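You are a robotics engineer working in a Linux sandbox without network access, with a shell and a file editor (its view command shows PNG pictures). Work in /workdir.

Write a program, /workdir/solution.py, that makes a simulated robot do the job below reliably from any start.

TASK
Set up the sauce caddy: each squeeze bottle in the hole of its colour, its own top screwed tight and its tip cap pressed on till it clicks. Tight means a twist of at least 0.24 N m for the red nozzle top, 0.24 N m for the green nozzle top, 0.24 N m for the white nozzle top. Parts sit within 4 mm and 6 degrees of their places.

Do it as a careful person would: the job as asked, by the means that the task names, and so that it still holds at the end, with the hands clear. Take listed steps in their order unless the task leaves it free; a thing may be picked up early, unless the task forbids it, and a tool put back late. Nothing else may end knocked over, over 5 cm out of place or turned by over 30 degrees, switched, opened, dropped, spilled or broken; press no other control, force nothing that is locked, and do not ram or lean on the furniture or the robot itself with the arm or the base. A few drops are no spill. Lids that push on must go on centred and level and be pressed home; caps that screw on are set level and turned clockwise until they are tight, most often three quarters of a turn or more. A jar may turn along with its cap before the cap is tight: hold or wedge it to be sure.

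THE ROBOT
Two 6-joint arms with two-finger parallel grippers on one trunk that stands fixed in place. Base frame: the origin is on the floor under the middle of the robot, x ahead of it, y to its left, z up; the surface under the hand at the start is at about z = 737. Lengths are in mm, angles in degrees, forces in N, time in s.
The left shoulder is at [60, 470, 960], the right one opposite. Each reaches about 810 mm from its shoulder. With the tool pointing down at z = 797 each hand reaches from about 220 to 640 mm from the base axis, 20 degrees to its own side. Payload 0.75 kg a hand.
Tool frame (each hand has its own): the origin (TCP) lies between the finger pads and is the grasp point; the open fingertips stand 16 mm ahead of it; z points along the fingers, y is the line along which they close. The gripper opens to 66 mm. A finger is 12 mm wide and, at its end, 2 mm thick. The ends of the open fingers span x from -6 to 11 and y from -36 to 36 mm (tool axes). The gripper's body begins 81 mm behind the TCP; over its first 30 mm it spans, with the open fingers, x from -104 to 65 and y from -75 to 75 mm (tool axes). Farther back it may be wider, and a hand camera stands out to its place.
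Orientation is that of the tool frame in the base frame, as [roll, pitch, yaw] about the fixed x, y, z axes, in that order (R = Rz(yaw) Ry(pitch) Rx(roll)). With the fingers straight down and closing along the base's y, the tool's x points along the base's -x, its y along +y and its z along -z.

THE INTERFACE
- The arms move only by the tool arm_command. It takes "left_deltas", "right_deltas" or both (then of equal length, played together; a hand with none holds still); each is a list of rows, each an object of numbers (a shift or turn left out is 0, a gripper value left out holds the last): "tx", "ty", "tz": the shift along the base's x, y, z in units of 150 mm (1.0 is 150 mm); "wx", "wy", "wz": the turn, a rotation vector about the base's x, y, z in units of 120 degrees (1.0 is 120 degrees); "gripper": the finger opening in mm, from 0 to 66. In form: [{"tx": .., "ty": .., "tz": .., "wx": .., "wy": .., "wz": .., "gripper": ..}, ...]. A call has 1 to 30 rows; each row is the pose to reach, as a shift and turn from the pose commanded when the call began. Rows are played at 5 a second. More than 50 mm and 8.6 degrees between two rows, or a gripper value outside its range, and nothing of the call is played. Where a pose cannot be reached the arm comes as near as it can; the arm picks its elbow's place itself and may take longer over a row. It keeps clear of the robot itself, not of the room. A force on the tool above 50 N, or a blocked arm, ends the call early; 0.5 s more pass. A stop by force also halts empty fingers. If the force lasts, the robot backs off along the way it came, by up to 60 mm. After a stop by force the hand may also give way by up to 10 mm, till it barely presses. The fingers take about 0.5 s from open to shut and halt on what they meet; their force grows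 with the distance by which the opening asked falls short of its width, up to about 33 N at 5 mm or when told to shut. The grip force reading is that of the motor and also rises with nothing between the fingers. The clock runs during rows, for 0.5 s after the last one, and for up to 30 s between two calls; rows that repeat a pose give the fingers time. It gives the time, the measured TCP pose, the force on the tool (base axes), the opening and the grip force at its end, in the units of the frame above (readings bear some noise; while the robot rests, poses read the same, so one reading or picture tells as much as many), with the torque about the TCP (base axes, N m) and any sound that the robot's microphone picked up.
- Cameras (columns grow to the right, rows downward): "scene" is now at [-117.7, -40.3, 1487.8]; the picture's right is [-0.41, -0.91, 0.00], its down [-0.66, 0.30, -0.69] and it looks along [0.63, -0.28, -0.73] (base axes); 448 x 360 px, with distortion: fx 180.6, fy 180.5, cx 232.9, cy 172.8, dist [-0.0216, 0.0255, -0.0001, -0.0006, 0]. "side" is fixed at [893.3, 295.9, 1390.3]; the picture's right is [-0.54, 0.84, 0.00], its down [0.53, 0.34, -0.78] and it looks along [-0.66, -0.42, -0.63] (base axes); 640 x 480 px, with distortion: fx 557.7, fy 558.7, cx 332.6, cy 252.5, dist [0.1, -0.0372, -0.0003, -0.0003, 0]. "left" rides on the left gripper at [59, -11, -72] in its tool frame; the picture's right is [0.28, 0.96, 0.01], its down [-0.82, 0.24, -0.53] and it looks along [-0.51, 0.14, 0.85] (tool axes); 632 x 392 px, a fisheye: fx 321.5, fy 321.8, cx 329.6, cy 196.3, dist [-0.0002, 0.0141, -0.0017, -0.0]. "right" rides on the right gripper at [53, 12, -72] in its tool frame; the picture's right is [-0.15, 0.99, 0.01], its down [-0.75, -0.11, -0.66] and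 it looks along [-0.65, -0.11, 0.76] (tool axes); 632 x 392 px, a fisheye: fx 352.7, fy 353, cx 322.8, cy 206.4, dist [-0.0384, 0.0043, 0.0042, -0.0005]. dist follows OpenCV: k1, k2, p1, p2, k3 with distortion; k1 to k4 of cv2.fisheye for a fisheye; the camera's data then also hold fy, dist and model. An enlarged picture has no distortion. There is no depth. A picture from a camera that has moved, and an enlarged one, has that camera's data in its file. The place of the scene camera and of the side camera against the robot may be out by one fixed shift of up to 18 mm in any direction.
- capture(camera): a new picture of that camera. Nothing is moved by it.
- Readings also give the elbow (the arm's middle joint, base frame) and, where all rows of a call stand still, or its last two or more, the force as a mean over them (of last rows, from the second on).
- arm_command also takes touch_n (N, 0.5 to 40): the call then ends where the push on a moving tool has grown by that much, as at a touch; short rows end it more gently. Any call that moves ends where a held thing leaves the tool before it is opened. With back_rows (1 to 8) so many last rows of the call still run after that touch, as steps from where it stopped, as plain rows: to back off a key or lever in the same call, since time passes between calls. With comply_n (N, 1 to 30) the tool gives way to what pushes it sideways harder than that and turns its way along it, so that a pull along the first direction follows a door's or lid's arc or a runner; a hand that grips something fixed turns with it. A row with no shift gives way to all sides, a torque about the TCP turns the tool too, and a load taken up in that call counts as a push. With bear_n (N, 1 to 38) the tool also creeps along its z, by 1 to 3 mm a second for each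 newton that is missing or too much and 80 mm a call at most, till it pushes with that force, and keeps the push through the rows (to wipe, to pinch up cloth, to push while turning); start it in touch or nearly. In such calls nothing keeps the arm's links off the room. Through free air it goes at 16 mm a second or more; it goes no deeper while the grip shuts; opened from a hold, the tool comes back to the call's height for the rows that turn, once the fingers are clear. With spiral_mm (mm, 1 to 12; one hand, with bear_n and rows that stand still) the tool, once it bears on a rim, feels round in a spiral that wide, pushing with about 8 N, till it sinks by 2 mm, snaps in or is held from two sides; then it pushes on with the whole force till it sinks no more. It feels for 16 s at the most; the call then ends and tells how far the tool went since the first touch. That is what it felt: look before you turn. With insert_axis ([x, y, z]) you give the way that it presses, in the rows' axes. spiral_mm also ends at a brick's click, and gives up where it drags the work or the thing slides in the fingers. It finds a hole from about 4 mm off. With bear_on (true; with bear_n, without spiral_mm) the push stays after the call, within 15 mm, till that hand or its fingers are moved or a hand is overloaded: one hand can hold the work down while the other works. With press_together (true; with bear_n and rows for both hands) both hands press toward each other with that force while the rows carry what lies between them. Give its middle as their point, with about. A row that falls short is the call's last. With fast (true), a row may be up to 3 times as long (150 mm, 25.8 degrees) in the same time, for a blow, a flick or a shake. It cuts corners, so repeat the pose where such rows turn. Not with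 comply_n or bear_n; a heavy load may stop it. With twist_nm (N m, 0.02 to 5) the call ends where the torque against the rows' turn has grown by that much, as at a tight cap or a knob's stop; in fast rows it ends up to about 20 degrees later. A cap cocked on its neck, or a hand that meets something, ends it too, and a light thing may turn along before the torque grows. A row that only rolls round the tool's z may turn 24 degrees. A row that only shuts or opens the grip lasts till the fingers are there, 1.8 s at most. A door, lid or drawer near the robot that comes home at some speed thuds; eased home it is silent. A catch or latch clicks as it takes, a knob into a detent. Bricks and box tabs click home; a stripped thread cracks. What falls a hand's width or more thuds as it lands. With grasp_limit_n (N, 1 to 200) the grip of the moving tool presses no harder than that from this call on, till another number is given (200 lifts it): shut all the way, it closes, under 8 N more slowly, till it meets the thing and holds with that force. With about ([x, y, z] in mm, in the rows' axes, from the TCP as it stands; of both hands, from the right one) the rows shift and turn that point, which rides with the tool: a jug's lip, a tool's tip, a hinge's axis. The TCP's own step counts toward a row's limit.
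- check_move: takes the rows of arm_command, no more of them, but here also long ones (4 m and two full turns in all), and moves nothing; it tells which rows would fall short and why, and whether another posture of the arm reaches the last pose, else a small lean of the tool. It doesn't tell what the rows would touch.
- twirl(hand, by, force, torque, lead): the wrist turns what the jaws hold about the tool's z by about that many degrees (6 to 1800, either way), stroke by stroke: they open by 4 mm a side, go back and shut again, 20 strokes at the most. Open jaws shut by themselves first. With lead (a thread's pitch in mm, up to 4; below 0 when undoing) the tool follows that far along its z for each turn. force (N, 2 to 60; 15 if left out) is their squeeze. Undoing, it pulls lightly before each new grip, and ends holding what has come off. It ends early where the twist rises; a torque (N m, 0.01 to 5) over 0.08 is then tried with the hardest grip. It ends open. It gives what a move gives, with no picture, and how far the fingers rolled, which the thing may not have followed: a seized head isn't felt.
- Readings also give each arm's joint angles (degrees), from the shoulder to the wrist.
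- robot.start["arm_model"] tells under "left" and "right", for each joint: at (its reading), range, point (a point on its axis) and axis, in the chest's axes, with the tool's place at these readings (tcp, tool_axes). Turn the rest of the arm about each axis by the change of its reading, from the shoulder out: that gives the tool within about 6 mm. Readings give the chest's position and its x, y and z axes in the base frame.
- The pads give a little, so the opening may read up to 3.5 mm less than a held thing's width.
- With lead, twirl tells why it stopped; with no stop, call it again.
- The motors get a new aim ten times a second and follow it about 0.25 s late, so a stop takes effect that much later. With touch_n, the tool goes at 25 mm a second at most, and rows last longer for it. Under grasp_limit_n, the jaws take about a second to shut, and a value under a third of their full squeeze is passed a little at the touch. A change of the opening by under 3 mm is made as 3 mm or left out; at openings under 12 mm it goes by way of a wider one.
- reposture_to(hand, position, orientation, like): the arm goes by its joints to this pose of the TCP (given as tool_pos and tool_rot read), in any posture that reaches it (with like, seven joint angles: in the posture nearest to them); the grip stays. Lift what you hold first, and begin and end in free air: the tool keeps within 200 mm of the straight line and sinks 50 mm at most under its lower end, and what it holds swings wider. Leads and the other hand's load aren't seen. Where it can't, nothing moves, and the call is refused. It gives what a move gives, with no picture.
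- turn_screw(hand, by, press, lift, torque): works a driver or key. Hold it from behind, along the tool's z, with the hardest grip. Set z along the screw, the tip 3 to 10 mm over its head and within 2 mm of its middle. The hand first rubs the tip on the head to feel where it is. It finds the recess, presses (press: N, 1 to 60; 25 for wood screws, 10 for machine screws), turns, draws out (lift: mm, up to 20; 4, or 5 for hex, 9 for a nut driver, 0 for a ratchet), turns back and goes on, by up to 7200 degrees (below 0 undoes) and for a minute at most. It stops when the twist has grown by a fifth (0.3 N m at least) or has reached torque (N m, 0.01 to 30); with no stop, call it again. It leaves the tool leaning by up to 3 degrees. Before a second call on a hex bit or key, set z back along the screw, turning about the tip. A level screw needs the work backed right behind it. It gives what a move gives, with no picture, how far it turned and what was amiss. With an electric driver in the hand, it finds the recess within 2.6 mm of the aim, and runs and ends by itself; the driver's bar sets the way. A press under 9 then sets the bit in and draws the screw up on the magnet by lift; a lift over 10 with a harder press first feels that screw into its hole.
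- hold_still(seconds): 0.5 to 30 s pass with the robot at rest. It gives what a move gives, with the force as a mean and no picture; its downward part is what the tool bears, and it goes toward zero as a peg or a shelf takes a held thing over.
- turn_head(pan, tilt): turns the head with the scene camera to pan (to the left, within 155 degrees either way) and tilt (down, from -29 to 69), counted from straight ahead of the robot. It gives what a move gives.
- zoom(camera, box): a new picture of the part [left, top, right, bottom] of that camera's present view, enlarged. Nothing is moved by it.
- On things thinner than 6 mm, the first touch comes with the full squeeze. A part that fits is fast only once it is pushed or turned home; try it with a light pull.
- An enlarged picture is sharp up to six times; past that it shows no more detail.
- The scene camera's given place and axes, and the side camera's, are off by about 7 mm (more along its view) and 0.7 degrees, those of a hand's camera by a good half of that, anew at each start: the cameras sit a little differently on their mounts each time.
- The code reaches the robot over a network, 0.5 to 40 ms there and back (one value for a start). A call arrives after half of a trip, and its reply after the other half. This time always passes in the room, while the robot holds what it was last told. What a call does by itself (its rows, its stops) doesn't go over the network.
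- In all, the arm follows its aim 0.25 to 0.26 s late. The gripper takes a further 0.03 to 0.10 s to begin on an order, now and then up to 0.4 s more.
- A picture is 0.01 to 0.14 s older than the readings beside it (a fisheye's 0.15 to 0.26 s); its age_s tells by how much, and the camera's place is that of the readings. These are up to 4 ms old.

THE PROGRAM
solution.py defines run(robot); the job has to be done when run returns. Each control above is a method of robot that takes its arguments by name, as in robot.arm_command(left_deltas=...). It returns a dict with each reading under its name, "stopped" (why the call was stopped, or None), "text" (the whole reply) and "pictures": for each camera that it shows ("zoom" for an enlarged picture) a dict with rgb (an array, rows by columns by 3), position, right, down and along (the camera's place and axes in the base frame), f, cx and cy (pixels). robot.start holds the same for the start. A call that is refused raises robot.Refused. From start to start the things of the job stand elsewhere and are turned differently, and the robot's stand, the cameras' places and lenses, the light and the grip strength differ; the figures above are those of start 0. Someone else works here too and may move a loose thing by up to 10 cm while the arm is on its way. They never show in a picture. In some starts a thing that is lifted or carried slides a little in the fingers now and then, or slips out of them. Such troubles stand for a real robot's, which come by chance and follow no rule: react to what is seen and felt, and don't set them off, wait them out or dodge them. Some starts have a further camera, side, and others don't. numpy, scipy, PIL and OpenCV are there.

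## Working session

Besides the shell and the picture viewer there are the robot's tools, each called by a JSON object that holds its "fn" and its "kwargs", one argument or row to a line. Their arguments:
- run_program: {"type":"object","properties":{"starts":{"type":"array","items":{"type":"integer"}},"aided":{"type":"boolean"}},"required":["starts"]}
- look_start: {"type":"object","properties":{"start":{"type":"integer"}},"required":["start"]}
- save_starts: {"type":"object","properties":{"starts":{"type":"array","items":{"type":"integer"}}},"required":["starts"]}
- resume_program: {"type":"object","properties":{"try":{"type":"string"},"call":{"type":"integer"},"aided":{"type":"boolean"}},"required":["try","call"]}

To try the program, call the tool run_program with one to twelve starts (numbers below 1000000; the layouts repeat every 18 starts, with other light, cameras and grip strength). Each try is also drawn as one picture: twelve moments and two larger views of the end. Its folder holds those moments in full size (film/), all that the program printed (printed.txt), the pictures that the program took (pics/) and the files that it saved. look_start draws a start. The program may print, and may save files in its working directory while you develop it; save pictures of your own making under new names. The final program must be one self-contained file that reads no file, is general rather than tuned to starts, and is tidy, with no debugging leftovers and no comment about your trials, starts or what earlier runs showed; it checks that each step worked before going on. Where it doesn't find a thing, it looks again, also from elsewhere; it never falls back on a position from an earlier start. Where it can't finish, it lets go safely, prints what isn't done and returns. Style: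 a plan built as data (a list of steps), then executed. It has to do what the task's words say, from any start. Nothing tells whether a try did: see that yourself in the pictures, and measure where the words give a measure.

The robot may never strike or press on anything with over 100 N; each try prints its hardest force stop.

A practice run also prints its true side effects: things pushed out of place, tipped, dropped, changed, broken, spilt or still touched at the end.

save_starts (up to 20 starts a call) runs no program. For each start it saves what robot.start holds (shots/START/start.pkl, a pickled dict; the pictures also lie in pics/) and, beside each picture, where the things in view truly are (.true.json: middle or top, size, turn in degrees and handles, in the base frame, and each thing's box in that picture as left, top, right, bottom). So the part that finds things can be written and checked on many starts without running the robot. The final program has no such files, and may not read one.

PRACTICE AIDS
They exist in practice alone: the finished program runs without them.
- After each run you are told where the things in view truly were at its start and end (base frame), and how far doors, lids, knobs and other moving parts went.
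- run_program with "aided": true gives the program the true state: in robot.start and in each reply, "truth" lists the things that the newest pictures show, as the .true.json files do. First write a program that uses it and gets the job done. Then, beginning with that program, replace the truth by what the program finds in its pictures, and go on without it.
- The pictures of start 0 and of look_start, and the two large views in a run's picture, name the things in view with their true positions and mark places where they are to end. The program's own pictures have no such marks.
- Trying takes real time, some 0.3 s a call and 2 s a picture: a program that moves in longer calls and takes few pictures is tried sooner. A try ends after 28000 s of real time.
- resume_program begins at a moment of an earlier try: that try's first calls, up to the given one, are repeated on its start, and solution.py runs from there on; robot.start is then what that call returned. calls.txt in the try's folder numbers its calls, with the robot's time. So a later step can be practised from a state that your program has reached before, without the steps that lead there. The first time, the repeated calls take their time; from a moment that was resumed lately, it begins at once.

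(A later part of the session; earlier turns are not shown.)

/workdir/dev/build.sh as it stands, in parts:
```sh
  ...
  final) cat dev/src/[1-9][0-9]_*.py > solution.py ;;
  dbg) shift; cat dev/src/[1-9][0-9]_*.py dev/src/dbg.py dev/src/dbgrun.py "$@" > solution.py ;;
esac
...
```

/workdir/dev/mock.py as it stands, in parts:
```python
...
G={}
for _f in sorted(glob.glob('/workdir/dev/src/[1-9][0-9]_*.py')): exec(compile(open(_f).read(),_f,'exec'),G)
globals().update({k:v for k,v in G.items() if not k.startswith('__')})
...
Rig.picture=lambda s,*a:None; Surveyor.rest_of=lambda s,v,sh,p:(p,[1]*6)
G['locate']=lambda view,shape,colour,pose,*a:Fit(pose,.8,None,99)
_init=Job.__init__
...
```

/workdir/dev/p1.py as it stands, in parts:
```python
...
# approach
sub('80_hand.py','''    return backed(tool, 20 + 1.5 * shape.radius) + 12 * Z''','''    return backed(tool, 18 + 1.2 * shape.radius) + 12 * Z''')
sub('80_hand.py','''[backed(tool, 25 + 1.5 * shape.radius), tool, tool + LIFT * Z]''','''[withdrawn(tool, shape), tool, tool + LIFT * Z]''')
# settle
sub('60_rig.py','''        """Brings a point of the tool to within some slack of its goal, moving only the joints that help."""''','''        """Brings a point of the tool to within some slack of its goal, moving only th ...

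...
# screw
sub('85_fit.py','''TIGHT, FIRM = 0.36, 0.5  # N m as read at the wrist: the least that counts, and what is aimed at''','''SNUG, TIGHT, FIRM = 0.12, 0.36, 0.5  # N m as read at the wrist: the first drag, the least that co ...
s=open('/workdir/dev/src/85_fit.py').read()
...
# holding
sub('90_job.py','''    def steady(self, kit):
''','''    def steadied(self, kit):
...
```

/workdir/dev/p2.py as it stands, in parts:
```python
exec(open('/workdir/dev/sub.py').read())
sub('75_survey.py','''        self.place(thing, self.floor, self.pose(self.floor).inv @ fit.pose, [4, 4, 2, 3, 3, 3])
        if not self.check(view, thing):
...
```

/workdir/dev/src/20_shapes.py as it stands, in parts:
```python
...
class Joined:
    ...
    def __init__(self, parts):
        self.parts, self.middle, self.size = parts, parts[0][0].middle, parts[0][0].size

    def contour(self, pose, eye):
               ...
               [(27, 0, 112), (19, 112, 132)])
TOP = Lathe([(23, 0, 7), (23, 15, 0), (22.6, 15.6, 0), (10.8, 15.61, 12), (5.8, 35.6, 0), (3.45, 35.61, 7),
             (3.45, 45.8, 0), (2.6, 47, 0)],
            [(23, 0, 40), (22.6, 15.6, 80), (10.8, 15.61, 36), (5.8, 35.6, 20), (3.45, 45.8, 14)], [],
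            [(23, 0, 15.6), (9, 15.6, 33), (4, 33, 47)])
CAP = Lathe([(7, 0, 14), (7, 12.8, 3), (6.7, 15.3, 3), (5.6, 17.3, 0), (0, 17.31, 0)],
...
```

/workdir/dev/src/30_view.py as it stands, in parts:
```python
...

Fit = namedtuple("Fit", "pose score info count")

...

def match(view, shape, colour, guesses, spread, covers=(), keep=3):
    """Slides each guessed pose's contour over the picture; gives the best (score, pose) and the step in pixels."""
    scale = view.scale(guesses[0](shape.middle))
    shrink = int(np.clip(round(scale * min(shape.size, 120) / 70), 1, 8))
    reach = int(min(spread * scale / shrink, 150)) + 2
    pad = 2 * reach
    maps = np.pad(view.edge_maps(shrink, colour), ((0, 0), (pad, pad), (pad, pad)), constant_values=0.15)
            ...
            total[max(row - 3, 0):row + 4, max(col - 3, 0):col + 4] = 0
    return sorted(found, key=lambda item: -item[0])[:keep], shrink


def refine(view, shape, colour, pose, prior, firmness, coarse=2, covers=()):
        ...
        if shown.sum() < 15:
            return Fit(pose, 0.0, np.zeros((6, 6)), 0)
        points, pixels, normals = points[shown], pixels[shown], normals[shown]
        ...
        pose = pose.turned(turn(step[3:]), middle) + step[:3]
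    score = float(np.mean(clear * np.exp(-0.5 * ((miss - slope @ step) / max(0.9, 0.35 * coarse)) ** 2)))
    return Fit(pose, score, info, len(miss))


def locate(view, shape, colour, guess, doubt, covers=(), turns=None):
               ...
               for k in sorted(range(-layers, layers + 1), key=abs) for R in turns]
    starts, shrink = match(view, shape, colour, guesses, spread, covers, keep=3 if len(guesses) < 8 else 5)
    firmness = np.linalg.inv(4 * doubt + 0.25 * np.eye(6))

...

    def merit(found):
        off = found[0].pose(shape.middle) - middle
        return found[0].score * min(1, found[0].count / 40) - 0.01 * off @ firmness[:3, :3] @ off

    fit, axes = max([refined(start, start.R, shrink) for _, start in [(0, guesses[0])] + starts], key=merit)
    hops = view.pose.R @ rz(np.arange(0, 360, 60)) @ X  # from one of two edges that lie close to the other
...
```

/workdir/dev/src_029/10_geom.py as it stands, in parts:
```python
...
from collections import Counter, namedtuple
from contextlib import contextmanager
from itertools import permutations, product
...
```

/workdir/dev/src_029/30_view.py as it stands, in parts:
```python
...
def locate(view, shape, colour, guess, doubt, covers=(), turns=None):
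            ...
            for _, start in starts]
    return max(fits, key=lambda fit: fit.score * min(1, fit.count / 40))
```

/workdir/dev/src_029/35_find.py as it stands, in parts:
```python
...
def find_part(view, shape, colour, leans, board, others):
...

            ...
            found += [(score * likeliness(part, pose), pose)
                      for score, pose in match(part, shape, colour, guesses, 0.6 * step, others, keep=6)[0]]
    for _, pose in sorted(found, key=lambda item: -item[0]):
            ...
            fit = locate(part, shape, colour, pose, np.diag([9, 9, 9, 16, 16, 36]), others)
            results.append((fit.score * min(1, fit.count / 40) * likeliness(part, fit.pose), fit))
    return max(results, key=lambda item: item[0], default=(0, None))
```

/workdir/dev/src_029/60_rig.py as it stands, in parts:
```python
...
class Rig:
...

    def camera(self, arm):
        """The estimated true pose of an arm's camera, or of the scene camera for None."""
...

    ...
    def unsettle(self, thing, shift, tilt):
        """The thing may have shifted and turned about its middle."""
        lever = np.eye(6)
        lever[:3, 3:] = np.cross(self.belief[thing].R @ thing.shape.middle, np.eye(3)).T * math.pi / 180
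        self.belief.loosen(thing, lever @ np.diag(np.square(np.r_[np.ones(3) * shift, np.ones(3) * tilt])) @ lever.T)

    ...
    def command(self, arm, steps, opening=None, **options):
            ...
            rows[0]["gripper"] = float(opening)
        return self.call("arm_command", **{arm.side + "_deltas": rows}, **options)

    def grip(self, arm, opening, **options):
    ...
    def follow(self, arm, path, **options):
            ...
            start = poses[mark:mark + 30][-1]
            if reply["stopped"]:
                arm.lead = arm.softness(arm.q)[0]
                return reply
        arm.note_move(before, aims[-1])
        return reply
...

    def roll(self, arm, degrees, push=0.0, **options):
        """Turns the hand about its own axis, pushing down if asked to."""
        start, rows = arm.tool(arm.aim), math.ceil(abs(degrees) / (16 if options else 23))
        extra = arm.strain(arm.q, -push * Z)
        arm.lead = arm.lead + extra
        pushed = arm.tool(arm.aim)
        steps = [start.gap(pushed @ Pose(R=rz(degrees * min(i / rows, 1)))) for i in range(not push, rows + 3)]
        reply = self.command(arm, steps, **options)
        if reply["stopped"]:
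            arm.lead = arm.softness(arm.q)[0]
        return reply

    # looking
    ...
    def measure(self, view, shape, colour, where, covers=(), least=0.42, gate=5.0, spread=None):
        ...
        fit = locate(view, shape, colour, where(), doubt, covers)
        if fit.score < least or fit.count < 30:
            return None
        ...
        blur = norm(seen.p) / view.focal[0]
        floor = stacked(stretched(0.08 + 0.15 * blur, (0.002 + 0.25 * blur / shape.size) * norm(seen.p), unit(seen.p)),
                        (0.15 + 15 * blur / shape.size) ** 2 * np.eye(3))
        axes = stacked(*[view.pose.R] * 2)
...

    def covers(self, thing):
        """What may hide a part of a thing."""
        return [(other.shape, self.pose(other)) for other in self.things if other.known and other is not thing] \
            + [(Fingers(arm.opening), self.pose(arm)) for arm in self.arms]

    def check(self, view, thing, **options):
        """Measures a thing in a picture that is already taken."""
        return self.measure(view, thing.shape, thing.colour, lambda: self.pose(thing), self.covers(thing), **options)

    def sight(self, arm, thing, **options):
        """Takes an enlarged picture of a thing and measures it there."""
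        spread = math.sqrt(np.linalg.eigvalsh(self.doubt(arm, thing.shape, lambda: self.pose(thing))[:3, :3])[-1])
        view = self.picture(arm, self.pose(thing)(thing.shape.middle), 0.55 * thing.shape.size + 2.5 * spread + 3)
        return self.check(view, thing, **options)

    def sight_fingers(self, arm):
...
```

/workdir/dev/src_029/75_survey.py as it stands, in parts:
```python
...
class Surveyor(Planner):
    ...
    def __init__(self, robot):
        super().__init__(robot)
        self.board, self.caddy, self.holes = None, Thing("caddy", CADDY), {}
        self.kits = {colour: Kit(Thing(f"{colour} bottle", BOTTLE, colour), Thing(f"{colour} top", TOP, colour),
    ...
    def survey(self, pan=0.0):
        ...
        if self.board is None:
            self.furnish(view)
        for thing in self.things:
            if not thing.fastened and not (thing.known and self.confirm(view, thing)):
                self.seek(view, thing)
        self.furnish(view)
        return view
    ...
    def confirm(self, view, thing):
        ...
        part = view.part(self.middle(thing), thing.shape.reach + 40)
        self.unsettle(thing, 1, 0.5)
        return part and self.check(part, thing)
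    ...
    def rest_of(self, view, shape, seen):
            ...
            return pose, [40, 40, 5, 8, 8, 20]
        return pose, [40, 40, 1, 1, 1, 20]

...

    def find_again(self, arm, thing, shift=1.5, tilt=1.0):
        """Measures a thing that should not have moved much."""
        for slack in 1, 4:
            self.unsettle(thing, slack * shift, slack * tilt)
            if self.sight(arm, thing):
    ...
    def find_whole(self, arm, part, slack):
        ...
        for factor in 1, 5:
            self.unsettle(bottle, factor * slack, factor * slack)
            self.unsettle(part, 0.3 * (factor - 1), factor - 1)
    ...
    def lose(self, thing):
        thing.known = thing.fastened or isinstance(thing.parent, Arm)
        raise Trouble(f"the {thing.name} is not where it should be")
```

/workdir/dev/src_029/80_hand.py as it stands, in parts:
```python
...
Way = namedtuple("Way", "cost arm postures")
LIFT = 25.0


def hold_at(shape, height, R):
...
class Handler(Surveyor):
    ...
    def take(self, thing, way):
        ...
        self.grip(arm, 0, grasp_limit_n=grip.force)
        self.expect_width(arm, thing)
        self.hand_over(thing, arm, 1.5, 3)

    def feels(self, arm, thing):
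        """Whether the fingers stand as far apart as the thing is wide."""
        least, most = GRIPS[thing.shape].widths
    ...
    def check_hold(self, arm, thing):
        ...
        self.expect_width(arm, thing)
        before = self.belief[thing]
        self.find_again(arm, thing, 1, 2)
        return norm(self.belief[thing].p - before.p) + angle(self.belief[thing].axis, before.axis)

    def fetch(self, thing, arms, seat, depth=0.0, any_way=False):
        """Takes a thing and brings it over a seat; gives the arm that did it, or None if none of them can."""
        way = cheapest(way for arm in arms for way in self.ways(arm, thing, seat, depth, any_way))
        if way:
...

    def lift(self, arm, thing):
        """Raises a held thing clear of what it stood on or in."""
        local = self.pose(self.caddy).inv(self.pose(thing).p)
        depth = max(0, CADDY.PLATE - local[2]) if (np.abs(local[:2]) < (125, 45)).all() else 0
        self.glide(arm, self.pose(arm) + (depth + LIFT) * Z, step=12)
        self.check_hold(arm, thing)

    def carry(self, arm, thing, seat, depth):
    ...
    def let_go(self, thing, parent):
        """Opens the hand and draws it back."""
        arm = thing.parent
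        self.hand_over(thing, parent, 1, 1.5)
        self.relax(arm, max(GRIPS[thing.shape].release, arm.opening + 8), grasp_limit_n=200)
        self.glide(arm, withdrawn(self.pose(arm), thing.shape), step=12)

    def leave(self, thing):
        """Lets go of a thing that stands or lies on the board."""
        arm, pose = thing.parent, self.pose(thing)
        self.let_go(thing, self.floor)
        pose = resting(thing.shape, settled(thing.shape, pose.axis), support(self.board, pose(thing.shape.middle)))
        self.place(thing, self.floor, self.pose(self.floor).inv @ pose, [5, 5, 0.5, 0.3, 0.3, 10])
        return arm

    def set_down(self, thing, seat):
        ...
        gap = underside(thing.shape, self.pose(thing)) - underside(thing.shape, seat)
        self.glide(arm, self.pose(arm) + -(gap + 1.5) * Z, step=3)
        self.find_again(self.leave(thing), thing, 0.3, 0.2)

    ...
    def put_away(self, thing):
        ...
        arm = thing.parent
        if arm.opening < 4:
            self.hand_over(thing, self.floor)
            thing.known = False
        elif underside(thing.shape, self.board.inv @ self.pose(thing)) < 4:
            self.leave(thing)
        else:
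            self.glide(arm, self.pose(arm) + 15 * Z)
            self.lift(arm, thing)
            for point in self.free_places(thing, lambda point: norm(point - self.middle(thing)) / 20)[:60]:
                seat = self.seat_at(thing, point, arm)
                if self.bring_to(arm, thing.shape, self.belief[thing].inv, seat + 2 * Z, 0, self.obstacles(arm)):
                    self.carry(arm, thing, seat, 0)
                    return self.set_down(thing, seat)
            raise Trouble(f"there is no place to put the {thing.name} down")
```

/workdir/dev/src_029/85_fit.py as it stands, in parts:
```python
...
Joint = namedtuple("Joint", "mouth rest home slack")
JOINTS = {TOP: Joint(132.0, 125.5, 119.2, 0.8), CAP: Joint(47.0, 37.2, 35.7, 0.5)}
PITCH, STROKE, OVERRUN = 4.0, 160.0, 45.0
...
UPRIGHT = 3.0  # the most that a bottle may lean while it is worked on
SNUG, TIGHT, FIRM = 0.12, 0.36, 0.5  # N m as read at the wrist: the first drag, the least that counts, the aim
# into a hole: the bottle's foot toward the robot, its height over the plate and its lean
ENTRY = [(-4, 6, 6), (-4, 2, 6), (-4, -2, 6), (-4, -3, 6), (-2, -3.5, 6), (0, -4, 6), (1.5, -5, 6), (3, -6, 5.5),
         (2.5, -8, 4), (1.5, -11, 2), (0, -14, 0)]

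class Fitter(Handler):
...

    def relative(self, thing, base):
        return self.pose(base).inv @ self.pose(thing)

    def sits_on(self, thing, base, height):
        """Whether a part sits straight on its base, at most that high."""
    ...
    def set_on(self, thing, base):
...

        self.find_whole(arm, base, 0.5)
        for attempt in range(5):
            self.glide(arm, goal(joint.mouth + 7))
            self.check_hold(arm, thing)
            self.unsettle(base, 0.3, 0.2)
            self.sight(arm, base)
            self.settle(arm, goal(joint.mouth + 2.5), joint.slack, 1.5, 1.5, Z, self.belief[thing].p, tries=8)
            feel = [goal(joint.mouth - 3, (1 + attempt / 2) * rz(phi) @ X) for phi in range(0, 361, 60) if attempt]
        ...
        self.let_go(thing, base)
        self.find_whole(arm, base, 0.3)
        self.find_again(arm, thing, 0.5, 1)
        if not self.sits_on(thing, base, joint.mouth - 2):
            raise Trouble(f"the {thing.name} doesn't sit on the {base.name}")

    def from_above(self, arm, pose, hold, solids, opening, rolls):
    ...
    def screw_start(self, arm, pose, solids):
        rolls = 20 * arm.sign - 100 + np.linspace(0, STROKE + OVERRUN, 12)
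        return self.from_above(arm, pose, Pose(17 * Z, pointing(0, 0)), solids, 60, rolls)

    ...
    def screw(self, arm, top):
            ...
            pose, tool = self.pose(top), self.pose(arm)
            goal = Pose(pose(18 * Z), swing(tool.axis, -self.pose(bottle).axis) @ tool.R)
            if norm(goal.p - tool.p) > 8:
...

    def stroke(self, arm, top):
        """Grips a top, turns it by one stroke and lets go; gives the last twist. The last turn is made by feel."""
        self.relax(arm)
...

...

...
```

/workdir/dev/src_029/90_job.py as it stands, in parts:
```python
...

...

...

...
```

```bash
cd /workdir; cat dev/t3.py; python3 dev/t3.py 29 | cut -c1-420
```

```text
import sys,re; exec(open('/workdir/dev/util.py').read())
for d in sorted(glob.glob(f'/workdir/runs/{int(sys.argv[1]):03d}_start{sys.argv[2] if len(sys.argv)>2 else "*"}')):
    S=d.split('start')[-1]
    try: L=load(sys.argv[1],S,False)
    except Exception as e: print(S,e); continue
    off=len(open(d+'/calls.txt').readlines())-(len(L)-1)
    marks=re.findall(r'== #(\d+) t\d+ (.*)',open(d+'/log.txt').read())
    for (a,t),(b,_) in zip(marks,marks[1:]):
        if not t.startswith('screw'): continue
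        col=t.split()[2]; tot=0; out=[]; P0=None
        for i in range(int(a)+1-off,int(b)+1-off):
            n,kw,r=L[i]
            if n!='arm_command': continue
            h='left' if 'left_deltas' in kw else 'right'; o='left' if h=='right' else 'right'; s=r['state']; p=L[i-1][2]['state']
            P0=P0 or rpose(s,o)
            dq=rq(s,h)[5]-rq(p,h)[5]
            if s[h+'_grip_width']<50 and dq>1: tot+=dq; out.append('%d:%.2f'%(tot,s[h+'_torque'][2]))
            if s[h+'_grip_width']>55 and p[h+'_grip_width']<50:
                b_=[t for t in r.get('truth') or [] if t['name']==col+' squeeze bottle']
                out.append('| w%.1f tilt %s holder %s |'%(p[h+'_grip_width'],b_ and b_[0].get('tilt'),P0.gap(rpose(s,o)).round(0).astype(int)))
        print(S,col,' '.join(out).replace('0.','.').replace('  ',' '))
0 green 159:.03 | w44.4 tilt 1 holder [-2 -2 2 0 0 0] | 319:.05 | w44.1 tilt 1 holder [ 1 -1 2 0 0 0] | 443:.01 455:.09 467:.04 479:.02 | w44.4 tilt 0 holder [ 1 -1 3 -1 0 0] | 483:.05 495:.02 506:.09 518:.08 530:.14 535:.25 537:.19 541:.26 542:.49 544:.71 | w43.8 tilt 1 holder [ 1 0 3 -1 0 0] |
1 green 159:.03 | w44.2 tilt 1 holder [-3 -2 2 0 -1 0] | 319:.02 | w44.5 tilt 1 holder [-3 -2 2 0 -1 -1] | 457:.08 470:.06 | w44.2 tilt 1 holder [-3 -2 2 0 -1 0] | 473:.08 485:.09 497:.06 509:.07 521:.12 526:.22 529:.26 531:.27 534:.30 536:.36 538:.32 541:.32 542:.76 | w44.5 tilt 1 holder [-2 -2 2 0 -1 0] |
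1 red 159:.10 | w44.5 tilt 0 holder [-1 -1 2 0 0 0] | 318:.02 | w44.2 tilt 0 holder [-1 -1 2 0 0 0] | 403:.03 415:.09 427:.06 439:.06 452:.07 464:.01 476:.04 | w44.2 tilt 1 holder [0 0 2 0 0 0] | 479:.04 491:.04 503:.05 515:.02 527:.17 531:.22 533:.26 536:.25 538:.33 541:.25 543:.31 545:.46 548:.63 | w43.4 tilt 1 holder [-2 -1 2 0 0 0] |
11 green 159:.05 | w43.9 tilt 1 holder [0 0 0 0 0 0] | 319:.15 323:.00 | w43.6 tilt 2 holder [-1 -1 2 0 0 0] | 483:.09 | w44.3 tilt 2 holder [-1 -1 3 0 0 0] | 599:.31 602:.10 615:.11 627:.04 639:.01 | w.0 tilt 3 holder [19 12 1 -1 1 2] |
2 green 159:.11 | w44.0 tilt 1 holder [ 0 -1 1 0 0 0] | 297:.09 309:.05 | w44.0 tilt 0 holder [0 0 0 0 0 0] | 313:.05 325:.05 337:.03 349:.07 361:.10 373:.10 385:.07 397:.02 409:.03 421:.07 432:.07 445:.07 457:.06 469:.05 | w44.4 tilt 1 holder [1 0 0 0 0 0] | 473:.03 485:.06 497:.10 509:.04 520:.17 524:.20 527:.25 530:.27 532:.29 534:.28 537:.27 538:.55 | w44.0 tilt 1 holder [0 0 0 0 0 0] |
2 red 159:.03 | w44.0 tilt 1 holder [1 0 0 0 0 0] | 319:.02 | w44.0 tilt 2 holder [-1 -1 1 0 0 0] | 400:.06 412:.09 424:.09 436:.11 448:.04 460:.01 472:.08 | w44.4 tilt 1 holder [-2 -2 2 0 0 0] | 475:.07 487:.08 499:.11 511:.06 523:.18 526:.26 528:.26 531:.23 534:.33 536:.33 539:.32 541:.38 542:.75 | w44.4 tilt 2 holder [-2 -1 2 0 0 0] |
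5 green 159:.07 | w44.2 tilt 2 holder [-1 0 0 0 0 0] | 319:.07 | w44.3 tilt 1 holder [0 0 2 0 0 0] | 419:.09 430:.07 443:.11 455:.08 467:.06 479:.10 | w44.5 tilt 4 holder [ 2 1 3 -1 0 0] | 483:.10 495:.08 506:.16 510:.10 522:.10 534:.11 546:.26 548:.32 550:.37 553:.43 555:.47 558:.52 | w43.8 tilt 2 holder [-2 -2 2 0 0 0] |
7 green 
7 green 159:.07 | w44.5 tilt 0 holder [0 0 1 0 0 0] | 263:-.08 274:.09 287:.07 299:.02 311:.03 | w44.5 tilt 2 holder [-1 -2 4 -1 -1 0] | 389:.05 401:.10 414:.08 426:.11 438:.07 450:.08 462:.03 | w44.5 tilt 2 holder [ 0 -1 4 -1 -1 0] | 465:.03 477:.07 489:.09 501:.03 513:.05 525:.25 527:.24 530:.32 532:.28 535:.37 537:.37 539:.39 541:.64 | w44.5 tilt 3 holder [ 0 -1 5 -1 -1 0] |
```

```bash
cd /workdir; cat > /tmp/e.py <<'E'
exec(open('/workdir/dev/sub.py').read())
f='20_shapes.py'
sub(f,'''TOP = Lathe([(23, 0, 7), (23, 15, 0), (22.6, 15.6, 0), (10.8, 15.61, 12), (5.8, 35.6, 0), (3.45, 35.61, 7),
             (3.45, 45.8, 0), (2.6, 47, 0)],
            [(23, 0, 40), (22.6, 15.6, 80), (10.8, 15.61, 36), (5.8, 35.6, 20), (3.45, 45.8, 14)], [],
''','''TOP = Lathe([(22.7, 0, 0), (23, 0.6, 7), (23, 15, 0), (22.6, 15.6, 0), (10.9, 15.61, 12), (5.85, 35.6, 0),
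             (3.5, 35.61, 7), (3.5, 45.8, 0), (2.6, 47, 0)],
            [(23, 0.6, 40), (22.6, 15.6, 80), (10.9, 15.61, 36), (5.85, 35.6, 20), (3.5, 45.8, 14)], [],
''')
sub(f,'''        self.parts, self.middle, self.size = parts, parts[0][0].middle, parts[0][0].size
''','''        height = max(place.p[2] + shape.height for shape, place in parts)
        self.parts, self.middle, self.size = parts, height / 2 * Z, math.hypot(2 * parts[0][0].radius, height)
''')
f='30_view.py'
sub(f,'"pose score info count"','"pose score info"')
sub(f,'return Fit(pose, 0.0, np.zeros((6, 6)), 0)','return Fit(pose, 0.0, np.zeros((6, 6)))')
sub(f,'''    score = float(np.mean(clear * np.exp(-0.5 * ((miss - slope @ step) / max(0.9, 0.35 * coarse)) ** 2)))
    return Fit(pose, score, info, len(miss))''','''    agreement = clear * np.exp(-0.5 * ((miss - slope @ step) / max(0.9, 0.35 * coarseness(view, shape, pose))) ** 2)
    return Fit(pose, float(agreement.sum() / max(len(miss), 35)), info)''')
sub(f,'''def match(view, shape, colour, guesses, spread, covers=(), keep=3):
    """Slides each guessed pose's contour over the picture; gives the best (score, pose) and the step in pixels."""
    scale = view.scale(guesses[0](shape.middle))
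    shrink = int(np.clip(round(scale * min(shape.size, 120) / 70), 1, 8))
    reach = int(min(spread * scale / shrink, 150)) + 2
''','''def coarseness(view, shape, pose):
    """The step, in pixels, at which a shape is sought."""
    return int(np.clip(round(view.scale(pose(shape.middle)) * min(shape.size, 120) / 70), 1, 8))


def match(view, shape, colour, guesses, spread, covers=(), keep=3):
    """Slides each guessed pose's contour over the picture; gives the best (score, pose)."""
    shrink = coarseness(view, shape, guesses[0])
    reach = int(min(spread * view.scale(guesses[0](shape.middle)) / shrink, 150)) + 2
''')
sub(f,'[:keep], shrink','[:keep]')
sub(f,'''    starts, shrink = match(view, shape, colour, guesses, spread, covers, keep=3 if len(guesses) < 8 else 5)
''','''    starts = [pose for _, pose in match(view, shape, colour, guesses, spread, covers, 3 if len(guesses) < 8 else 5)]
''')
sub(f,'found[0].score * min(1, found[0].count / 40) -','found[0].score -')
sub(f,'refined(start, start.R, shrink) for _, start in [(0, guesses[0])] + starts]','refined(start, start.R, coarseness(view, shape, guess)) for start in guesses[:1] + starts]')
f='35_find.py'
sub(f,'others, keep=6)[0]]','others, keep=6)]')
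sub(f,'fit.score * min(1, fit.count / 40) * likeliness','fit.score * likeliness')
f='10_geom.py'
sub(f,'import contextmanager','import contextmanager, suppress')
f='60_rig.py'
sub(f,'''        """The thing may have shifted and turned about its middle."""
        lever = np.eye(6)
        lever[:3, 3:] = np.cross(self.belief[thing].R @ thing.shape.middle, np.eye(3)).T * math.pi / 180
''','''        """The thing may have shifted along the room's axes, and turned about its middle."""
        lever = np.eye(6)
        lever[:3, 3:] = np.cross(self.belief[thing].R @ thing.shape.middle, np.eye(3)).T * math.pi / 180
        lever = lever @ stacked(*[self.pose(thing.parent).R.T] * 2)
''')
sub(f,'''    def roll(self, arm, degrees, push=0.0, **options):
        """Turns the hand about its own axis, pushing down if asked to."""
        start, rows = arm.tool(arm.aim), math.ceil(abs(degrees) / (16 if options else 23))
        extra = arm.strain(arm.q, -push * Z)
        arm.lead = arm.lead + extra
        pushed = arm.tool(arm.aim)
        steps = [start.gap(pushed @ Pose(R=rz(degrees * min(i / rows, 1)))) for i in range(not push, rows + 3)]
        reply = self.command(arm, steps, **options)
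        if reply["stopped"]:
            arm.lead = arm.softness(arm.q)[0]
        return reply
''','''    def roll(self, arm, degrees, push=0.0):
        """Turns the hand about its own axis, pushing down if asked to; gives the twist that it feels."""
        start, rows = arm.tool(arm.aim), int(abs(degrees) / 23) + 1
        arm.lead = arm.lead + arm.strain(arm.q, -push * Z)
        pushed = arm.tool(arm.aim)
        steps = [start.gap(pushed @ Pose(R=rz(degrees * min(i / rows, 1)))) for i in range(not push, rows + 3)]
        return self.command(arm, steps)[arm.side + "_torque"][2]
''')
sub(f,'''        return self.call("arm_command", **{arm.side + "_deltas": rows}, **options)
''','''        reply = self.call("arm_command", **{arm.side + "_deltas": rows}, **options)
        if reply["stopped"]:
            arm.lead = arm.softness(arm.q)[0]
        return reply
''')
sub(f,'''            if reply["stopped"]:
                arm.lead = arm.softness(arm.q)[0]
                return reply
''','''            if reply["stopped"]:
                return reply
''')
sub(f,'if fit.score < least or fit.count < 30:','if fit.score < least:')
sub(f,'''        floor = stacked(stretched(0.08 + 0.15 * blur, (0.002 + 0.25 * blur / shape.size) * norm(seen.p), unit(seen.p)),
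''','''        depth = (0.002 + 0.25 * (blur + 0.6) / min(shape.size, 100)) * norm(seen.p)
        floor = stacked(stretched(0.08 + 0.15 * blur, depth, unit(seen.p)),
''')
sub(f,'''    def covers(self, thing):
        """What may hide a part of a thing."""
        return [(other.shape, self.pose(other)) for other in self.things if other.known and other is not thing] \\
            + [(Fingers(arm.opening), self.pose(arm)) for arm in self.arms]

    def check(self, view, thing, **options):
        """Measures a thing in a picture that is already taken."""
        return self.measure(view, thing.shape, thing.colour, lambda: self.pose(thing), self.covers(thing), **options)

    def sight(self, arm, thing, **options):
        """Takes an enlarged picture of a thing and measures it there."""
        spread = math.sqrt(np.linalg.eigvalsh(self.doubt(arm, thing.shape, lambda: self.pose(thing))[:3, :3])[-1])
        view = self.picture(arm, self.pose(thing)(thing.shape.middle), 0.55 * thing.shape.size + 2.5 * spread + 3)
        return self.check(view, thing, **options)
''','''    def whole(self, thing):
        """A thing and the parts that are fast on it."""
        return [thing] + [part for other in self.things if other.fastened and other.parent is thing
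                          for part in self.whole(other)]

    def figure(self, thing):
        parts = [(part.shape, self.relative(part, thing)) for part in self.whole(thing)]
        return Joined(parts) if parts[1:] else thing.shape

    def covers(self, thing):
        """What may hide a part of a thing."""
        others = [other for other in self.things if other.known and other not in self.whole(thing)]
        return [(other.shape, self.pose(other)) for other in others] \\
            + [(Fingers(arm.opening), self.pose(arm)) for arm in self.arms]

    def in_view(self, arm, thing, posture):
        """How many points of a thing's contour an arm's camera would see from a posture."""
        now, arm.q = arm.q, posture - self.error(arm)
        lens, frame = arm.lens, arm.lens.pose @ self.camera(arm).inv
        covers = [(shape, frame @ pose) for shape, pose in self.covers(thing)]
        arm.q = now
        return lens.shows(lens.trace(thing.shape.contour(frame @ self.pose(thing), lens.eye), covers)[1], 12).sum()

    def check(self, view, thing, **options):
        """Measures a thing in a picture that is already taken."""
        return self.measure(view, self.figure(thing), thing.colour, lambda: self.pose(thing), self.covers(thing),
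                            **options)

    def sight(self, arm, thing, **options):
        """Takes an enlarged picture of a thing and measures it there."""
        shape = self.figure(thing)
        spread = math.sqrt(np.linalg.eigvalsh(self.doubt(arm, shape, lambda: self.pose(thing))[:3, :3])[-1])
        view = self.picture(arm, self.pose(thing)(shape.middle), 0.55 * shape.size + 2.5 * spread + 3)
        return self.check(view, thing, **options)
''')
sub(f,'''    def camera(self, arm):''','''    def relative(self, thing, base):
        return self.pose(base).inv @ self.pose(thing)

    def camera(self, arm):''')
sub('85_fit.py','''    def relative(self, thing, base):
        return self.pose(base).inv @ self.pose(thing)

''','')
f='75_survey.py'
sub(f,'''        self.board, self.caddy, self.holes = None, Thing("caddy", CADDY), {}''','''        self.board, self.caddy, self.holes, self.missed = None, Thing("caddy", CADDY), {}, set()''')
sub(f,'''            self.furnish(view)
        for thing in self.things:
''','''            self.furnish(view)
        while self.missed:
            self.missed.pop().known = False
        for thing in self.things:
''')
sub(f,'key=lambda fit: fit.score * min(1, fit.count / 40))','key=lambda fit: fit.score)')
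sub(f,'return pose, [40, 40, 1, 1, 1, 20]','return pose, [40, 40, 0.4, 0.5, 0.5, 20]')
sub(f,'''        thing.known = thing.fastened or isinstance(thing.parent, Arm)
        raise''','''        """Marks a thing to be sought afresh; till then its last place is kept clear."""
        self.missed.add(self.kits[thing.colour].bottle if thing.fastened else thing)
        raise''')
f='80_hand.py'
sub(f,'LIFT = 25.0\n','LIFT = 25.0\nEMPTY = 4.0  # fingers that are shut farther than this hold nothing\n')
sub(f,'''        self.expect_width(arm, thing)
        before = self.belief[thing]
        self.find_again(arm, thing, 1, 2)
        return norm(self.belief[thing].p - before.p) + angle(self.belief[thing].axis, before.axis)
''','''        before = self.belief[thing]
        for shift, tilt, least in (1, 2, 0.6), (3, 6, 0.55), (thing.shape.size / 10, 15, 0.42):
            self.unsettle(thing, shift, tilt)
            if arm.opening > EMPTY and self.sight(arm, thing, least=least):
                return norm(self.belief[thing].p - before.p) + angle(self.belief[thing].axis, before.axis)
        raise Trouble(f"the {thing.name} has slipped")
''')
sub(f,'''    def lift(self, arm, thing):
        """Raises a held thing clear of what it stood on or in."""
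        local = self.pose(self.caddy).inv(self.pose(thing).p)
        depth = max(0, CADDY.PLATE - local[2]) if (np.abs(local[:2]) < (125, 45)).all() else 0
        self.glide(arm, self.pose(arm) + (depth + LIFT) * Z, step=12)
        self.check_hold(arm, thing)
''','''    def clearance(self, thing):
        """How high a thing is over the caddy's plate or, beside the caddy, over the board."""
        over_caddy = (np.abs(self.relative(thing, self.caddy).p[:2]) < (135, 52)).all()
        return underside(thing.shape, self.relative(thing, self.floor)) - CADDY.PLATE * over_caddy

    def raise_up(self, thing):
        self.glide(thing.parent, self.pose(thing.parent) + (LIFT - min(0, self.clearance(thing))) * Z, step=12)

    def lift(self, arm, thing):
        """Raises a held thing clear of what it stood on or in."""
        for _ in range(3):
            self.raise_up(thing)
            self.check_hold(arm, thing)
            if self.clearance(thing) > LIFT / 2:
                return
''')
sub(f,'''        arm = thing.parent
        self.hand_over(thing, parent, 1, 1.5)
        self.relax(arm, max(GRIPS[thing.shape].release, arm.opening + 8), grasp_limit_n=200)
        self.glide(''','''        arm = thing.parent
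        opening = min(66, max(GRIPS[thing.shape].release, arm.opening + 11))
        point = self.belief[thing].inv(GRIPS[thing.shape].point)
        self.hand_over(thing, parent)
        self.relax(arm, opening, grasp_limit_n=200)
        for _ in range(2):
            self.unsettle(thing, 2, 2)
            if not self.sight(arm, thing) or abs(self.relative(thing, arm)(point)[1]) < 3.3:
                break
            self.grip(arm, 0, grasp_limit_n=8)  # a light grip frees what clings to one finger
            self.grip(arm, opening, grasp_limit_n=200)
        self.glide(''')
sub(f,'''        self.glide(arm, self.pose(arm) + -(gap + 1.5) * Z, step=3)
        self.find_again(''','''        self.glide(arm, self.pose(arm) + -(gap + 1.5) * Z, step=3)
        self.find_again(''')
sub(f,'''        if arm.opening < 4:
            self.hand_over(thing, self.floor)
            thing.known = False
        elif underside(thing.shape, self.board.inv @ self.pose(thing)) < 4:
            self.leave(thing)
        else:
            self.glide(arm, self.pose(arm) + 15 * Z)
            self.lift(arm, thing)
            for point in self.free_places(thing, lambda point: norm(point - self.middle(thing)) / 20)[:60]:
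                seat = self.seat_at(thing, point, arm)
                if self.bring_to(arm, thing.shape, self.belief[thing].inv, seat + 2 * Z, 0, self.obstacles(arm)):
                    self.carry(arm, thing, seat, 0)
                    return self.set_down(thing, seat)
            raise Trouble(f"there is no place to put the {thing.name} down")''','''        with suppress(Trouble):
            self.check_hold(arm, thing)
        if arm.opening < EMPTY:
            self.hand_over(thing, self.floor)
            self.belief.nudge(thing, np.r_[-max(0, self.clearance(thing)) * Z, 0, 0, 0])
            return self.missed.add(thing)
        if underside(thing.shape, self.relative(thing, self.floor)) < 6:
            return self.leave(thing)
        self.raise_up(thing)
        for point in self.free_places(thing, lambda point: norm(point - self.middle(thing)) / 20)[:60]:
            seat = self.seat_at(thing, point, arm)
            way = self.bring_to(arm, thing.shape, self.belief[thing].inv, seat + 2 * Z, 0, self.obstacles(arm),
                                self.posture(arm))
            if way:
                self.travel(arm, way[1][0])
                return self.set_down(thing, seat)
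        raise Trouble(f"there is no place to put the {thing.name} down")''')
f='85_fit.py'
sub(f,'Joint(132.0, 125.5, 119.2, 0.8)','Joint(132.0, 125.5, 119.5, 0.8)')
sub(f,'0.12, 0.36, 0.5 ','0.12, 0.34, 0.45 ')
sub(f,'(0, -14, 0)]','(0, -14, 0), (0, -18, 0)]')
sub(f,'''        self.find_whole(arm, base, 0.5)
        for attempt in range(5):
            self.glide(arm, goal(joint.mouth + 7))
            self.check_hold(arm, thing)
            self.unsettle(base, 0.3, 0.2)
            self.sight(arm, base)
''','''        for attempt in range(5):
            self.glide(arm, goal(joint.mouth + 9))
            self.check_hold(arm, thing)
            if self.in_view(arm, base, self.posture(arm)) > 35:
                self.find_whole(arm, base, 0.5)
''')
sub(f,'''        self.find_whole(arm, base, 0.3)
        self.find_again(arm, thing, 0.5, 1)
        if not self.sits_on(thing, base, joint.mouth - 2):
            raise Trouble(f"the {thing.name} doesn't sit on the {base.name}")
''','''        self.find_whole(arm, thing, 0.5)
        self.sight(arm, base)
        if not self.sits_on(thing, base, joint.mouth - 2):
            raise Trouble(f"the {thing.name} doesn't sit on the {base.name}")
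        self.place(thing, base, Pose(joint.rest * Z), [0.4, 0.4, 1, 1, 1, 1])
''')
sub(f,'Pose(17 * Z, pointing(0, 0))','Pose(15 * Z, pointing(0, 0))')
sub(f,'goal = Pose(pose(18 * Z),','goal = Pose(pose(16 * Z),')
a=open('/workdir/dev/src/'+f).read(); i=a.index('    def stroke('); j=a.index('    def press(')
sub(f,a[i:j],'''    def stroke(self, arm, top):
        """Grips a top, turns it in steps that shorten as it drags, and lets go; gives the greatest twist."""
        self.relax(arm)
        self.grip(arm, 0, grasp_limit_n=200)
        self.expect_width(arm, top)
        start, width, twists = arm.q[5], arm.opening, [self.roll(arm, 2, push=8)]
        while twists[-1] < FIRM and arm.q[5] - start < STROKE + (OVERRUN if twists[-1] > SNUG else -10):
            slipping = sum(twist > 2 * SNUG for twist in twists) > 14 or arm.opening < width - 1.5
            if slipping or len(twists) > 45:
                break
            twists.append(self.roll(arm, np.interp(twists[-1], [SNUG, 2 * SNUG], [5, 2], left=12)))
        height = self.belief[top].p[2] - JOINTS[TOP].home
        self.belief.nudge(top, np.r_[-min((arm.q[5] - start) * PITCH / 360, height) * Z, 0, 0, 0])
        self.grip(arm, 60)
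        self.relax(arm)
        return max(twists)

''')
sub(f,'''            for back in goal(90, LIFT + 15, 0), goal(45, LIFT + 40, 0), goal(0, LIFT + 40, 0):
                path = self.line(arm, self.posture(arm), back, 15)
                if path and self.room(arm, path, self.obstacles(arm), load=self.load(arm)).min() > 10:
                    self.follow(arm, path)
                    break
            self.check_hold(arm, bottle)
            planned = self.hole(bottle).p
            self.find_again(arm, self.caddy, 1, 0.2)
            if norm(self.hole(bottle).p - planned) > 15:
                raise Trouble("the caddy has moved")
''','''            self.peer(arm, self.caddy)
            self.check_hold(arm, bottle)
''')
sub(f,'if self.in_hole(bottle, -7):','if self.in_hole(bottle, -5):')
sub(f,'''    def insert(self, bottle):''','''    def peer(self, arm, thing):
        """Moves a hand aside till its camera sees a thing past what it holds, and measures the thing."""
        paths = [self.line(arm, self.posture(arm), self.pose(arm) + rz(phi) @ [far, 0, up], 15)
                 for (far, up), phi in product(((85, 15), (50, 30), (10, 60)), range(0, 360, 30))]
        solids, load, planned = self.obstacles(arm), self.load(arm), self.pose(thing)
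        paths = [path for path in paths if path and self.room(arm, path, solids, load=load).min() > 10]
        if paths:
            self.follow(arm, max(paths, key=lambda path: min(90, self.in_view(arm, thing, path[-1])) - 3 * len(path)))
        if self.in_view(arm, thing, self.posture(arm)) > 30:
            self.find_again(arm, thing, [1, 1, 0.1], 0.2)
        if norm(self.pose(thing).p - planned.p) > 15:
            raise Trouble(f"the {thing.name} has moved")

    def insert(self, bottle):''')
sub('75_survey.py','self.unsettle(thing, slack * shift, slack * tilt)','self.unsettle(thing, np.multiply(slack, shift), slack * tilt)')
sub('75_survey.py','self.unsettle(bottle, factor * slack, factor * slack)','self.unsettle(bottle, factor * slack * (1 - Z / 2), factor * slack)')
sub('75_survey.py','def find_again(self, arm, thing, shift=1.5, tilt=1.0):','def find_again(self, arm, thing, shift=(1.5, 1.5, 0.5), tilt=1.0):')
sub('75_survey.py','self.unsettle(thing, 1, 0.5)','self.unsettle(thing, [1, 1, 0.1], [0.1, 0.1, 0.5])')
f='90_job.py'
sub(f,'hold_at(BOTTLE, height, pointing(0, tilt)))','backed(hold_at(BOTTLE, height, pointing(0, tilt)), 5))')
sub(f,'''        """Stands a bottle where both hands can work on it."""
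        small = [part for other in self.kits.values() for part in self.loose(other) if part.known]
        span = {part: norm(self.middle(part) - self.holder.shoulder) for part in small}
        small = sorted((part for part in small if span[part] < 830 or part in kit), key=span.get)
        while not self.try_staging(kit):
            if not small:
                raise Trouble(f"there is no place to work on the {kit.bottle.name}")
            self.shift(small.pop(0), self.worker)
''','''        """Stands a bottle where both hands can work on it, and clears the holding hand's lane for that."""
        spot = min(level_grid(self.board, BOARD[0] - 45, BOARD[1] - 45, 15).reshape(-1, 3), key=self.work_cost)
        lane = spot + np.outer(np.arange(0, 240, 15), unit((self.holder.shoulder - spot) * [1, 1, 0]))
        gap = {thing: np.linalg.norm((lane - self.middle(thing))[:, :2], axis=1).min() - thing.shape.height / 2
               for thing in self.things[1:] if thing.known and thing.parent is self.floor and thing is not kit.bottle}
        hindering = sorted((thing for thing in gap if gap[thing] < 90 or thing in kit), key=gap.get)
        while not self.try_staging(kit):
            if not hindering:
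                raise Trouble(f"there is no place to work on the {kit.bottle.name}")
            thing = hindering.pop(0)
            self.shift(thing, self.holder if thing.shape is BOTTLE else self.worker)
''')
sub(f,'''                self.put_away(self.held(arm))
            elif not self.parked(arm):''','''                self.put_away(self.held(arm))
            if not self.parked(arm):''')
sub(f,'''    def start_over(self):
''','''    def start_over(self):
        if self.caddy in self.missed:
            self.seek(self.panorama(), self.caddy)
''')
f='dbg.py'
sub(f,"f.score, f.count, DBG['surprise'])","f.score, view.shows(px).sum(), DBG['surprise'])")
sub(f,"if t.shape is shape and t.colour == colour)","if t.shape is (shape.parts[0][0] if isinstance(shape, Joined) else shape) and t.colour == colour)")
sub(f,"shape=next((n for n, v in globals().items() if v is shape), None)), fh)","shape=next((n for n, v in globals().items() if v is shape), None), parts=[(next(n for n, v in globals().items() if v is sh), p.p, p.R) for sh, p in getattr(shape, 'parts', [])]), fh)")
f='dbgrun.py'
sub(f,'''    q=arm.q[5]; r=_roll(s,arm,degrees,*a,**k); o=s.other(arm).side
    if degrees>0: LOG('     roll %.0f got %.1f Tz %.2f other %.2f Fz %.0f'%(degrees,arm.q[5]-q,r[arm.side+'_torque'][2],r[o+'_torque'][2],r[arm.side+'_force'][2]))
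    return r''','''    return _roll(s,arm,degrees,*a,**k)''')
E
python3 /tmp/e.py && sed -i 's/Fit(pose,.8,None,99)/Fit(pose,.8,None)/' dev/mock.py && dev/build.sh dbg && STARTS="3 4 6 17" dev/mockall.sh
```

```text
2312 solution.py
3  cpu 57s robot 896s calls 510 | shift red bottle | shift green top | all three bottles stand in the caddy, closed and capped
6  cpu 71s robot 889s calls 508 | shift red bottle | shift red cap | all three bottles stand in the caddy, closed and capped
4  cpu 194s robot 967s calls 541 | shift red top | shift white cap | shift white bottle | shift green cap | all three bottles stand in the caddy, closed and capped
17  cpu 173s robot 906s calls 523 | shift white bottle | shift red top | shift red cap | all three bottles stand in the caddy, closed and capped
```

```bash
cd /workdir; sed -i 's/MAX_TROUBLES=3/MAX_TROUBLES=6/' dev/src/dbgrun.py; dev/build.sh dbg; OMP_NUM_THREADS=1 timeout 300 python3 dev/replay.py 29 1 | tail -5; tail -32 /tmp/replay/log.txt | cut -c1-170
```

```text
2312 solution.py
  #46 t101 inspect -> green cap [ 342. -178.  757.] ax [ 1.    0.05 -0.  ]
== #46 t101 stand the green bottle at a work place
checkpoint 46
  #46 t101 shift green top
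  #46 t101 take green top right c30 q[55. 51. 65. -0. 63. 35.] tilt 0
  #48 t115 travel -> right [55. 46. 63. -0. 70. 35.]
    v031 #49 right green top FAIL 0.29 n202 s-1.0 moved [-2.  -8.9 -0.8 -1.5 -1.2  4.3] d130 0.3s
        err [18.4 56.   2.5] tilt 0/0.4
    v032 #50 right green top FAIL 0.39 n202 s-1.0 moved [ -2.8 -16.1  -1.   -1.1  -1.2 -11.4] d130 0.3s
        err [18.4 56.   2.5] tilt 0/0.4
== #50 t115 trouble: the green top is not where it should be
  #54 t126 travel -> right [  9. -21.  97.   0. 103.  -1.]
    v033 #62 scene caddy ok 0.84 n296 s0.3 moved [-1.6 -0.1  1.7  0.   0.1 -0. ] d950 0.1s
    v034 #62 scene red bottle ok 0.76 n212 s0.3 moved [ 1.   0.7 -1.1  0.1 -0.   0.1] d975 0.1s
    v035 #62 scene green bottle ok 0.76 n216 s0.5 moved [ 4.1  1.4 -3.6 -0.1  0.2 -0. ] d1050 0.2s
    v036 #62 scene white bottle ok 0.63 n212 s0.3 moved [ 0.9  0.2 -1.2 -0.1 -0.  -0.2] d845 0.2s
    v037 #62 scene red top ok 0.75 n202 s0.2 moved [-0.3  0.2  0.5  0.  -0.2  0.1] d905 0.1s
    v038 #62 scene green top ok 0.76 n202 s0.3 moved [-1.1  0.2  1.6  0.2 -0.2  3.3] d860 0.1s
  #62 t126 seek -> green top True [352. -88. 774.] err [-1.2 -3.   3. ] tilt 0/0.1
    v039 #62 scene white top ok 0.46 n194 s2.1 moved [-0.6  0.2 -0.1 -3.   1.3 -2.3] d1067 0.1s
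    v040 #62 scene red cap ok 0.60 n104 s1.1 moved [ 1.2  0.6 -0.3 -0.1 -0.1 -0.9] d969 0.1s
    v041 #62 scene green cap ok 0.77 n118 s0.8 moved [-1.6 -0.8  0.4 -0.  -0.1  0. ] d883 0.1s
    v042 #62 scene white cap ok 0.58 n104 s1.1 moved [ 0.7 -0.5  0.   2.8 -1.1 -1.2] d996 0.1s
== #62 t126 prepare the green top and cap
checkpoint 62
  #64 t134 travel -> right [51. 29. 87.  0. 64. -1.]
    v043 #65 right green top ok 0.80 n204 s0.5 moved [-0.   0.1 -0.3  0.2 -0.2 -4.1] d169 0.2s
  #65 t134 inspect -> green top [353. -87. 773.] ax [-0. -0.  1.]
== #65 t134 stand the green bottle at a work place
checkpoint 65
  #65 t134 shift green top
  #65 t134 take green top right c30 q[53. 41. 85. -0. 53. 23.] tilt 0
```

```bash
cd /workdir; cat > /tmp/c2.py <<'E'
exec(open('/workdir/dev/util.py').read())
D=pickle.load(open('/tmp/D29.pkl','rb')); ims=[]
for s,r,pic,tr in D:
    if r['shape']!='BOTTLE': continue
    G=Pose(*r['guess']); near=lambda n,p:n in('TOP','CAP') and norm(G.inv(p)[:2])<3 and G.inv(p)[2]<157
    if sum(near(n,p) for n,p,R in r['covers'])<2: continue
    v=View(pic,Pose(*r['cam'])); cov=[(globals()[n] if isinstance(n,str) else Fingers(n),Pose(p,R)) for n,p,R in r['covers'] if not near(n,p)]
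    out=[]
    for h in (119,119.5,120,120.5):
        J=Joined([(BOTTLE,Pose()),(TOP,Pose(h*Z)),(CAP,Pose((h+35.7)*Z))]); f=locate(v,J,r['colour'],G,r['doubt'],cov); out.append(f.score)
    print(s,r['k'],r['name'],'%.2f'%r['score'],np.array(out),G.gap(f.pose).round(1))
E
OMP_NUM_THREADS=1 python3 /tmp/c2.py | awk 'NR%2==0'
```

```text
0 65 green bottle 0.74 [0.81 0.81 0.81 0.81] [ 0.1  0.2 -2.   0.9  0.1 -6.3]
0 67 green bottle 0.63 [0.72 0.72 0.72 0.69] [ 1.   1.4 -0.6  0.7 -0.4  0. ]
0 70 green bottle 0.62 [0.71 0.71 0.69 0.66] [-0.5 -0.7 -0.7  0.3 -0.   0. ]
0 73 green bottle 0.69 [0.75 0.75 0.73 0.7 ] [-1.1 -2.4 -1.1 -1.   0.6  0.1]
0 77 green bottle 0.59 [0.45 0.44 0.46 0.45] [-0.3  1.3  1.5  0.8  0.4 -2. ]
0 79 green bottle 0.41 [0.36 0.33 0.36 0.32] [ 7.1 -2.4  2.1 -1.6 -6.3  3.6]
0 89 green bottle 0.28 [0.26 0.27 0.27 0.27] [ -3.1 -12.9   2.4  -0.7   5.7  -1.6]
1 89 green bottle 0.73 [0.78 0.78 0.79 0.78] [ 1.   0.6 -1.3 -0.4 -0.8  4.3]
1 91 green bottle 0.73 [0.73 0.76 0.73 0.71] [-0.3  0.1 -0.6 -0.1  0.3 -1.3]
1 94 green bottle 0.70 [0.74 0.76 0.73 0.69] [-0.4 -0.  -0.7 -0.1  0.5  0. ]
1 97 green bottle 0.72 [0.73 0.73 0.74 0.74] [-0.4  0.3 -1.2  0.2 -0.7 -0.1]
1 135 red bottle 0.75 [0.74 0.75 0.75 0.74] [ 0.1 -1.1 -1.2 -0.9  0.3  8. ]
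1 137 red bottle 0.73 [0.77 0.76 0.74 0.71] [ 0.7 -1.1 -0.8 -1.5 -0.9  0.1]
1 140 red bottle 0.76 [0.8  0.79 0.77 0.72] [ 0.1 -0.8 -0.8 -0.7 -0.1  0. ]
1 143 red bottle 0.70 [0.75 0.75 0.76 0.76] [-0.2 -1.8 -1.  -1.2  0.1 -0.3]
2 104 green bottle 0.73 [0.81 0.82 0.81 0.81] [ 0.9 -0.9 -0.1 -0.7 -0.5 -0.4]
2 106 green bottle 0.65 [0.73 0.73 0.71 0.69] [ 0.7 -0.6 -1.1 -0.7 -1.1  0.2]
2 109 green bottle 0.67 [0.72 0.72 0.72 0.7 ] [-0.7  0.2 -0.6  0.2  0.5  0.2]
2 112 green bottle 0.74 [0.78 0.78 0.78 0.78] [ 0.   0.7 -0.5  0.1 -0.3 -0.3]
5 119 green bottle 0.75 [0.78 0.79 0.79 0.79] [ 2.3 -1.1 -1.8 -1.  -0.   0.1]
5 121 green bottle 0.61 [0.76 0.78 0.78 0.75] [ 1.1 -0.7 -4.5 -1.2 -1.2 -3.8]
5 124 green bottle 0.63 [0.74 0.75 0.73 0.71] [ 1.1 -3.3 -3.2 -2.2 -1.1 -6.5]
5 127 green bottle 0.70 [0.76 0.77 0.77 0.76] [-0.3 -0.6 -3.7 -0.4 -0.4 -3.7]
7 76 green bottle 0.65 [0.75 0.76 0.76 0.75] [ 0.6 -1.9 -1.2  0.1 -0.5  0.2]
7 78 green bottle 0.68 [0.72 0.72 0.73 0.7 ] [-0.3 -0.5 -0.1 -0.5  0.3 -0.5]
7 82 green bottle 0.65 [0.71 0.69 0.7  0.68] [-0.7 -1.   0.6 -0.9  0.6 -0.4]
```

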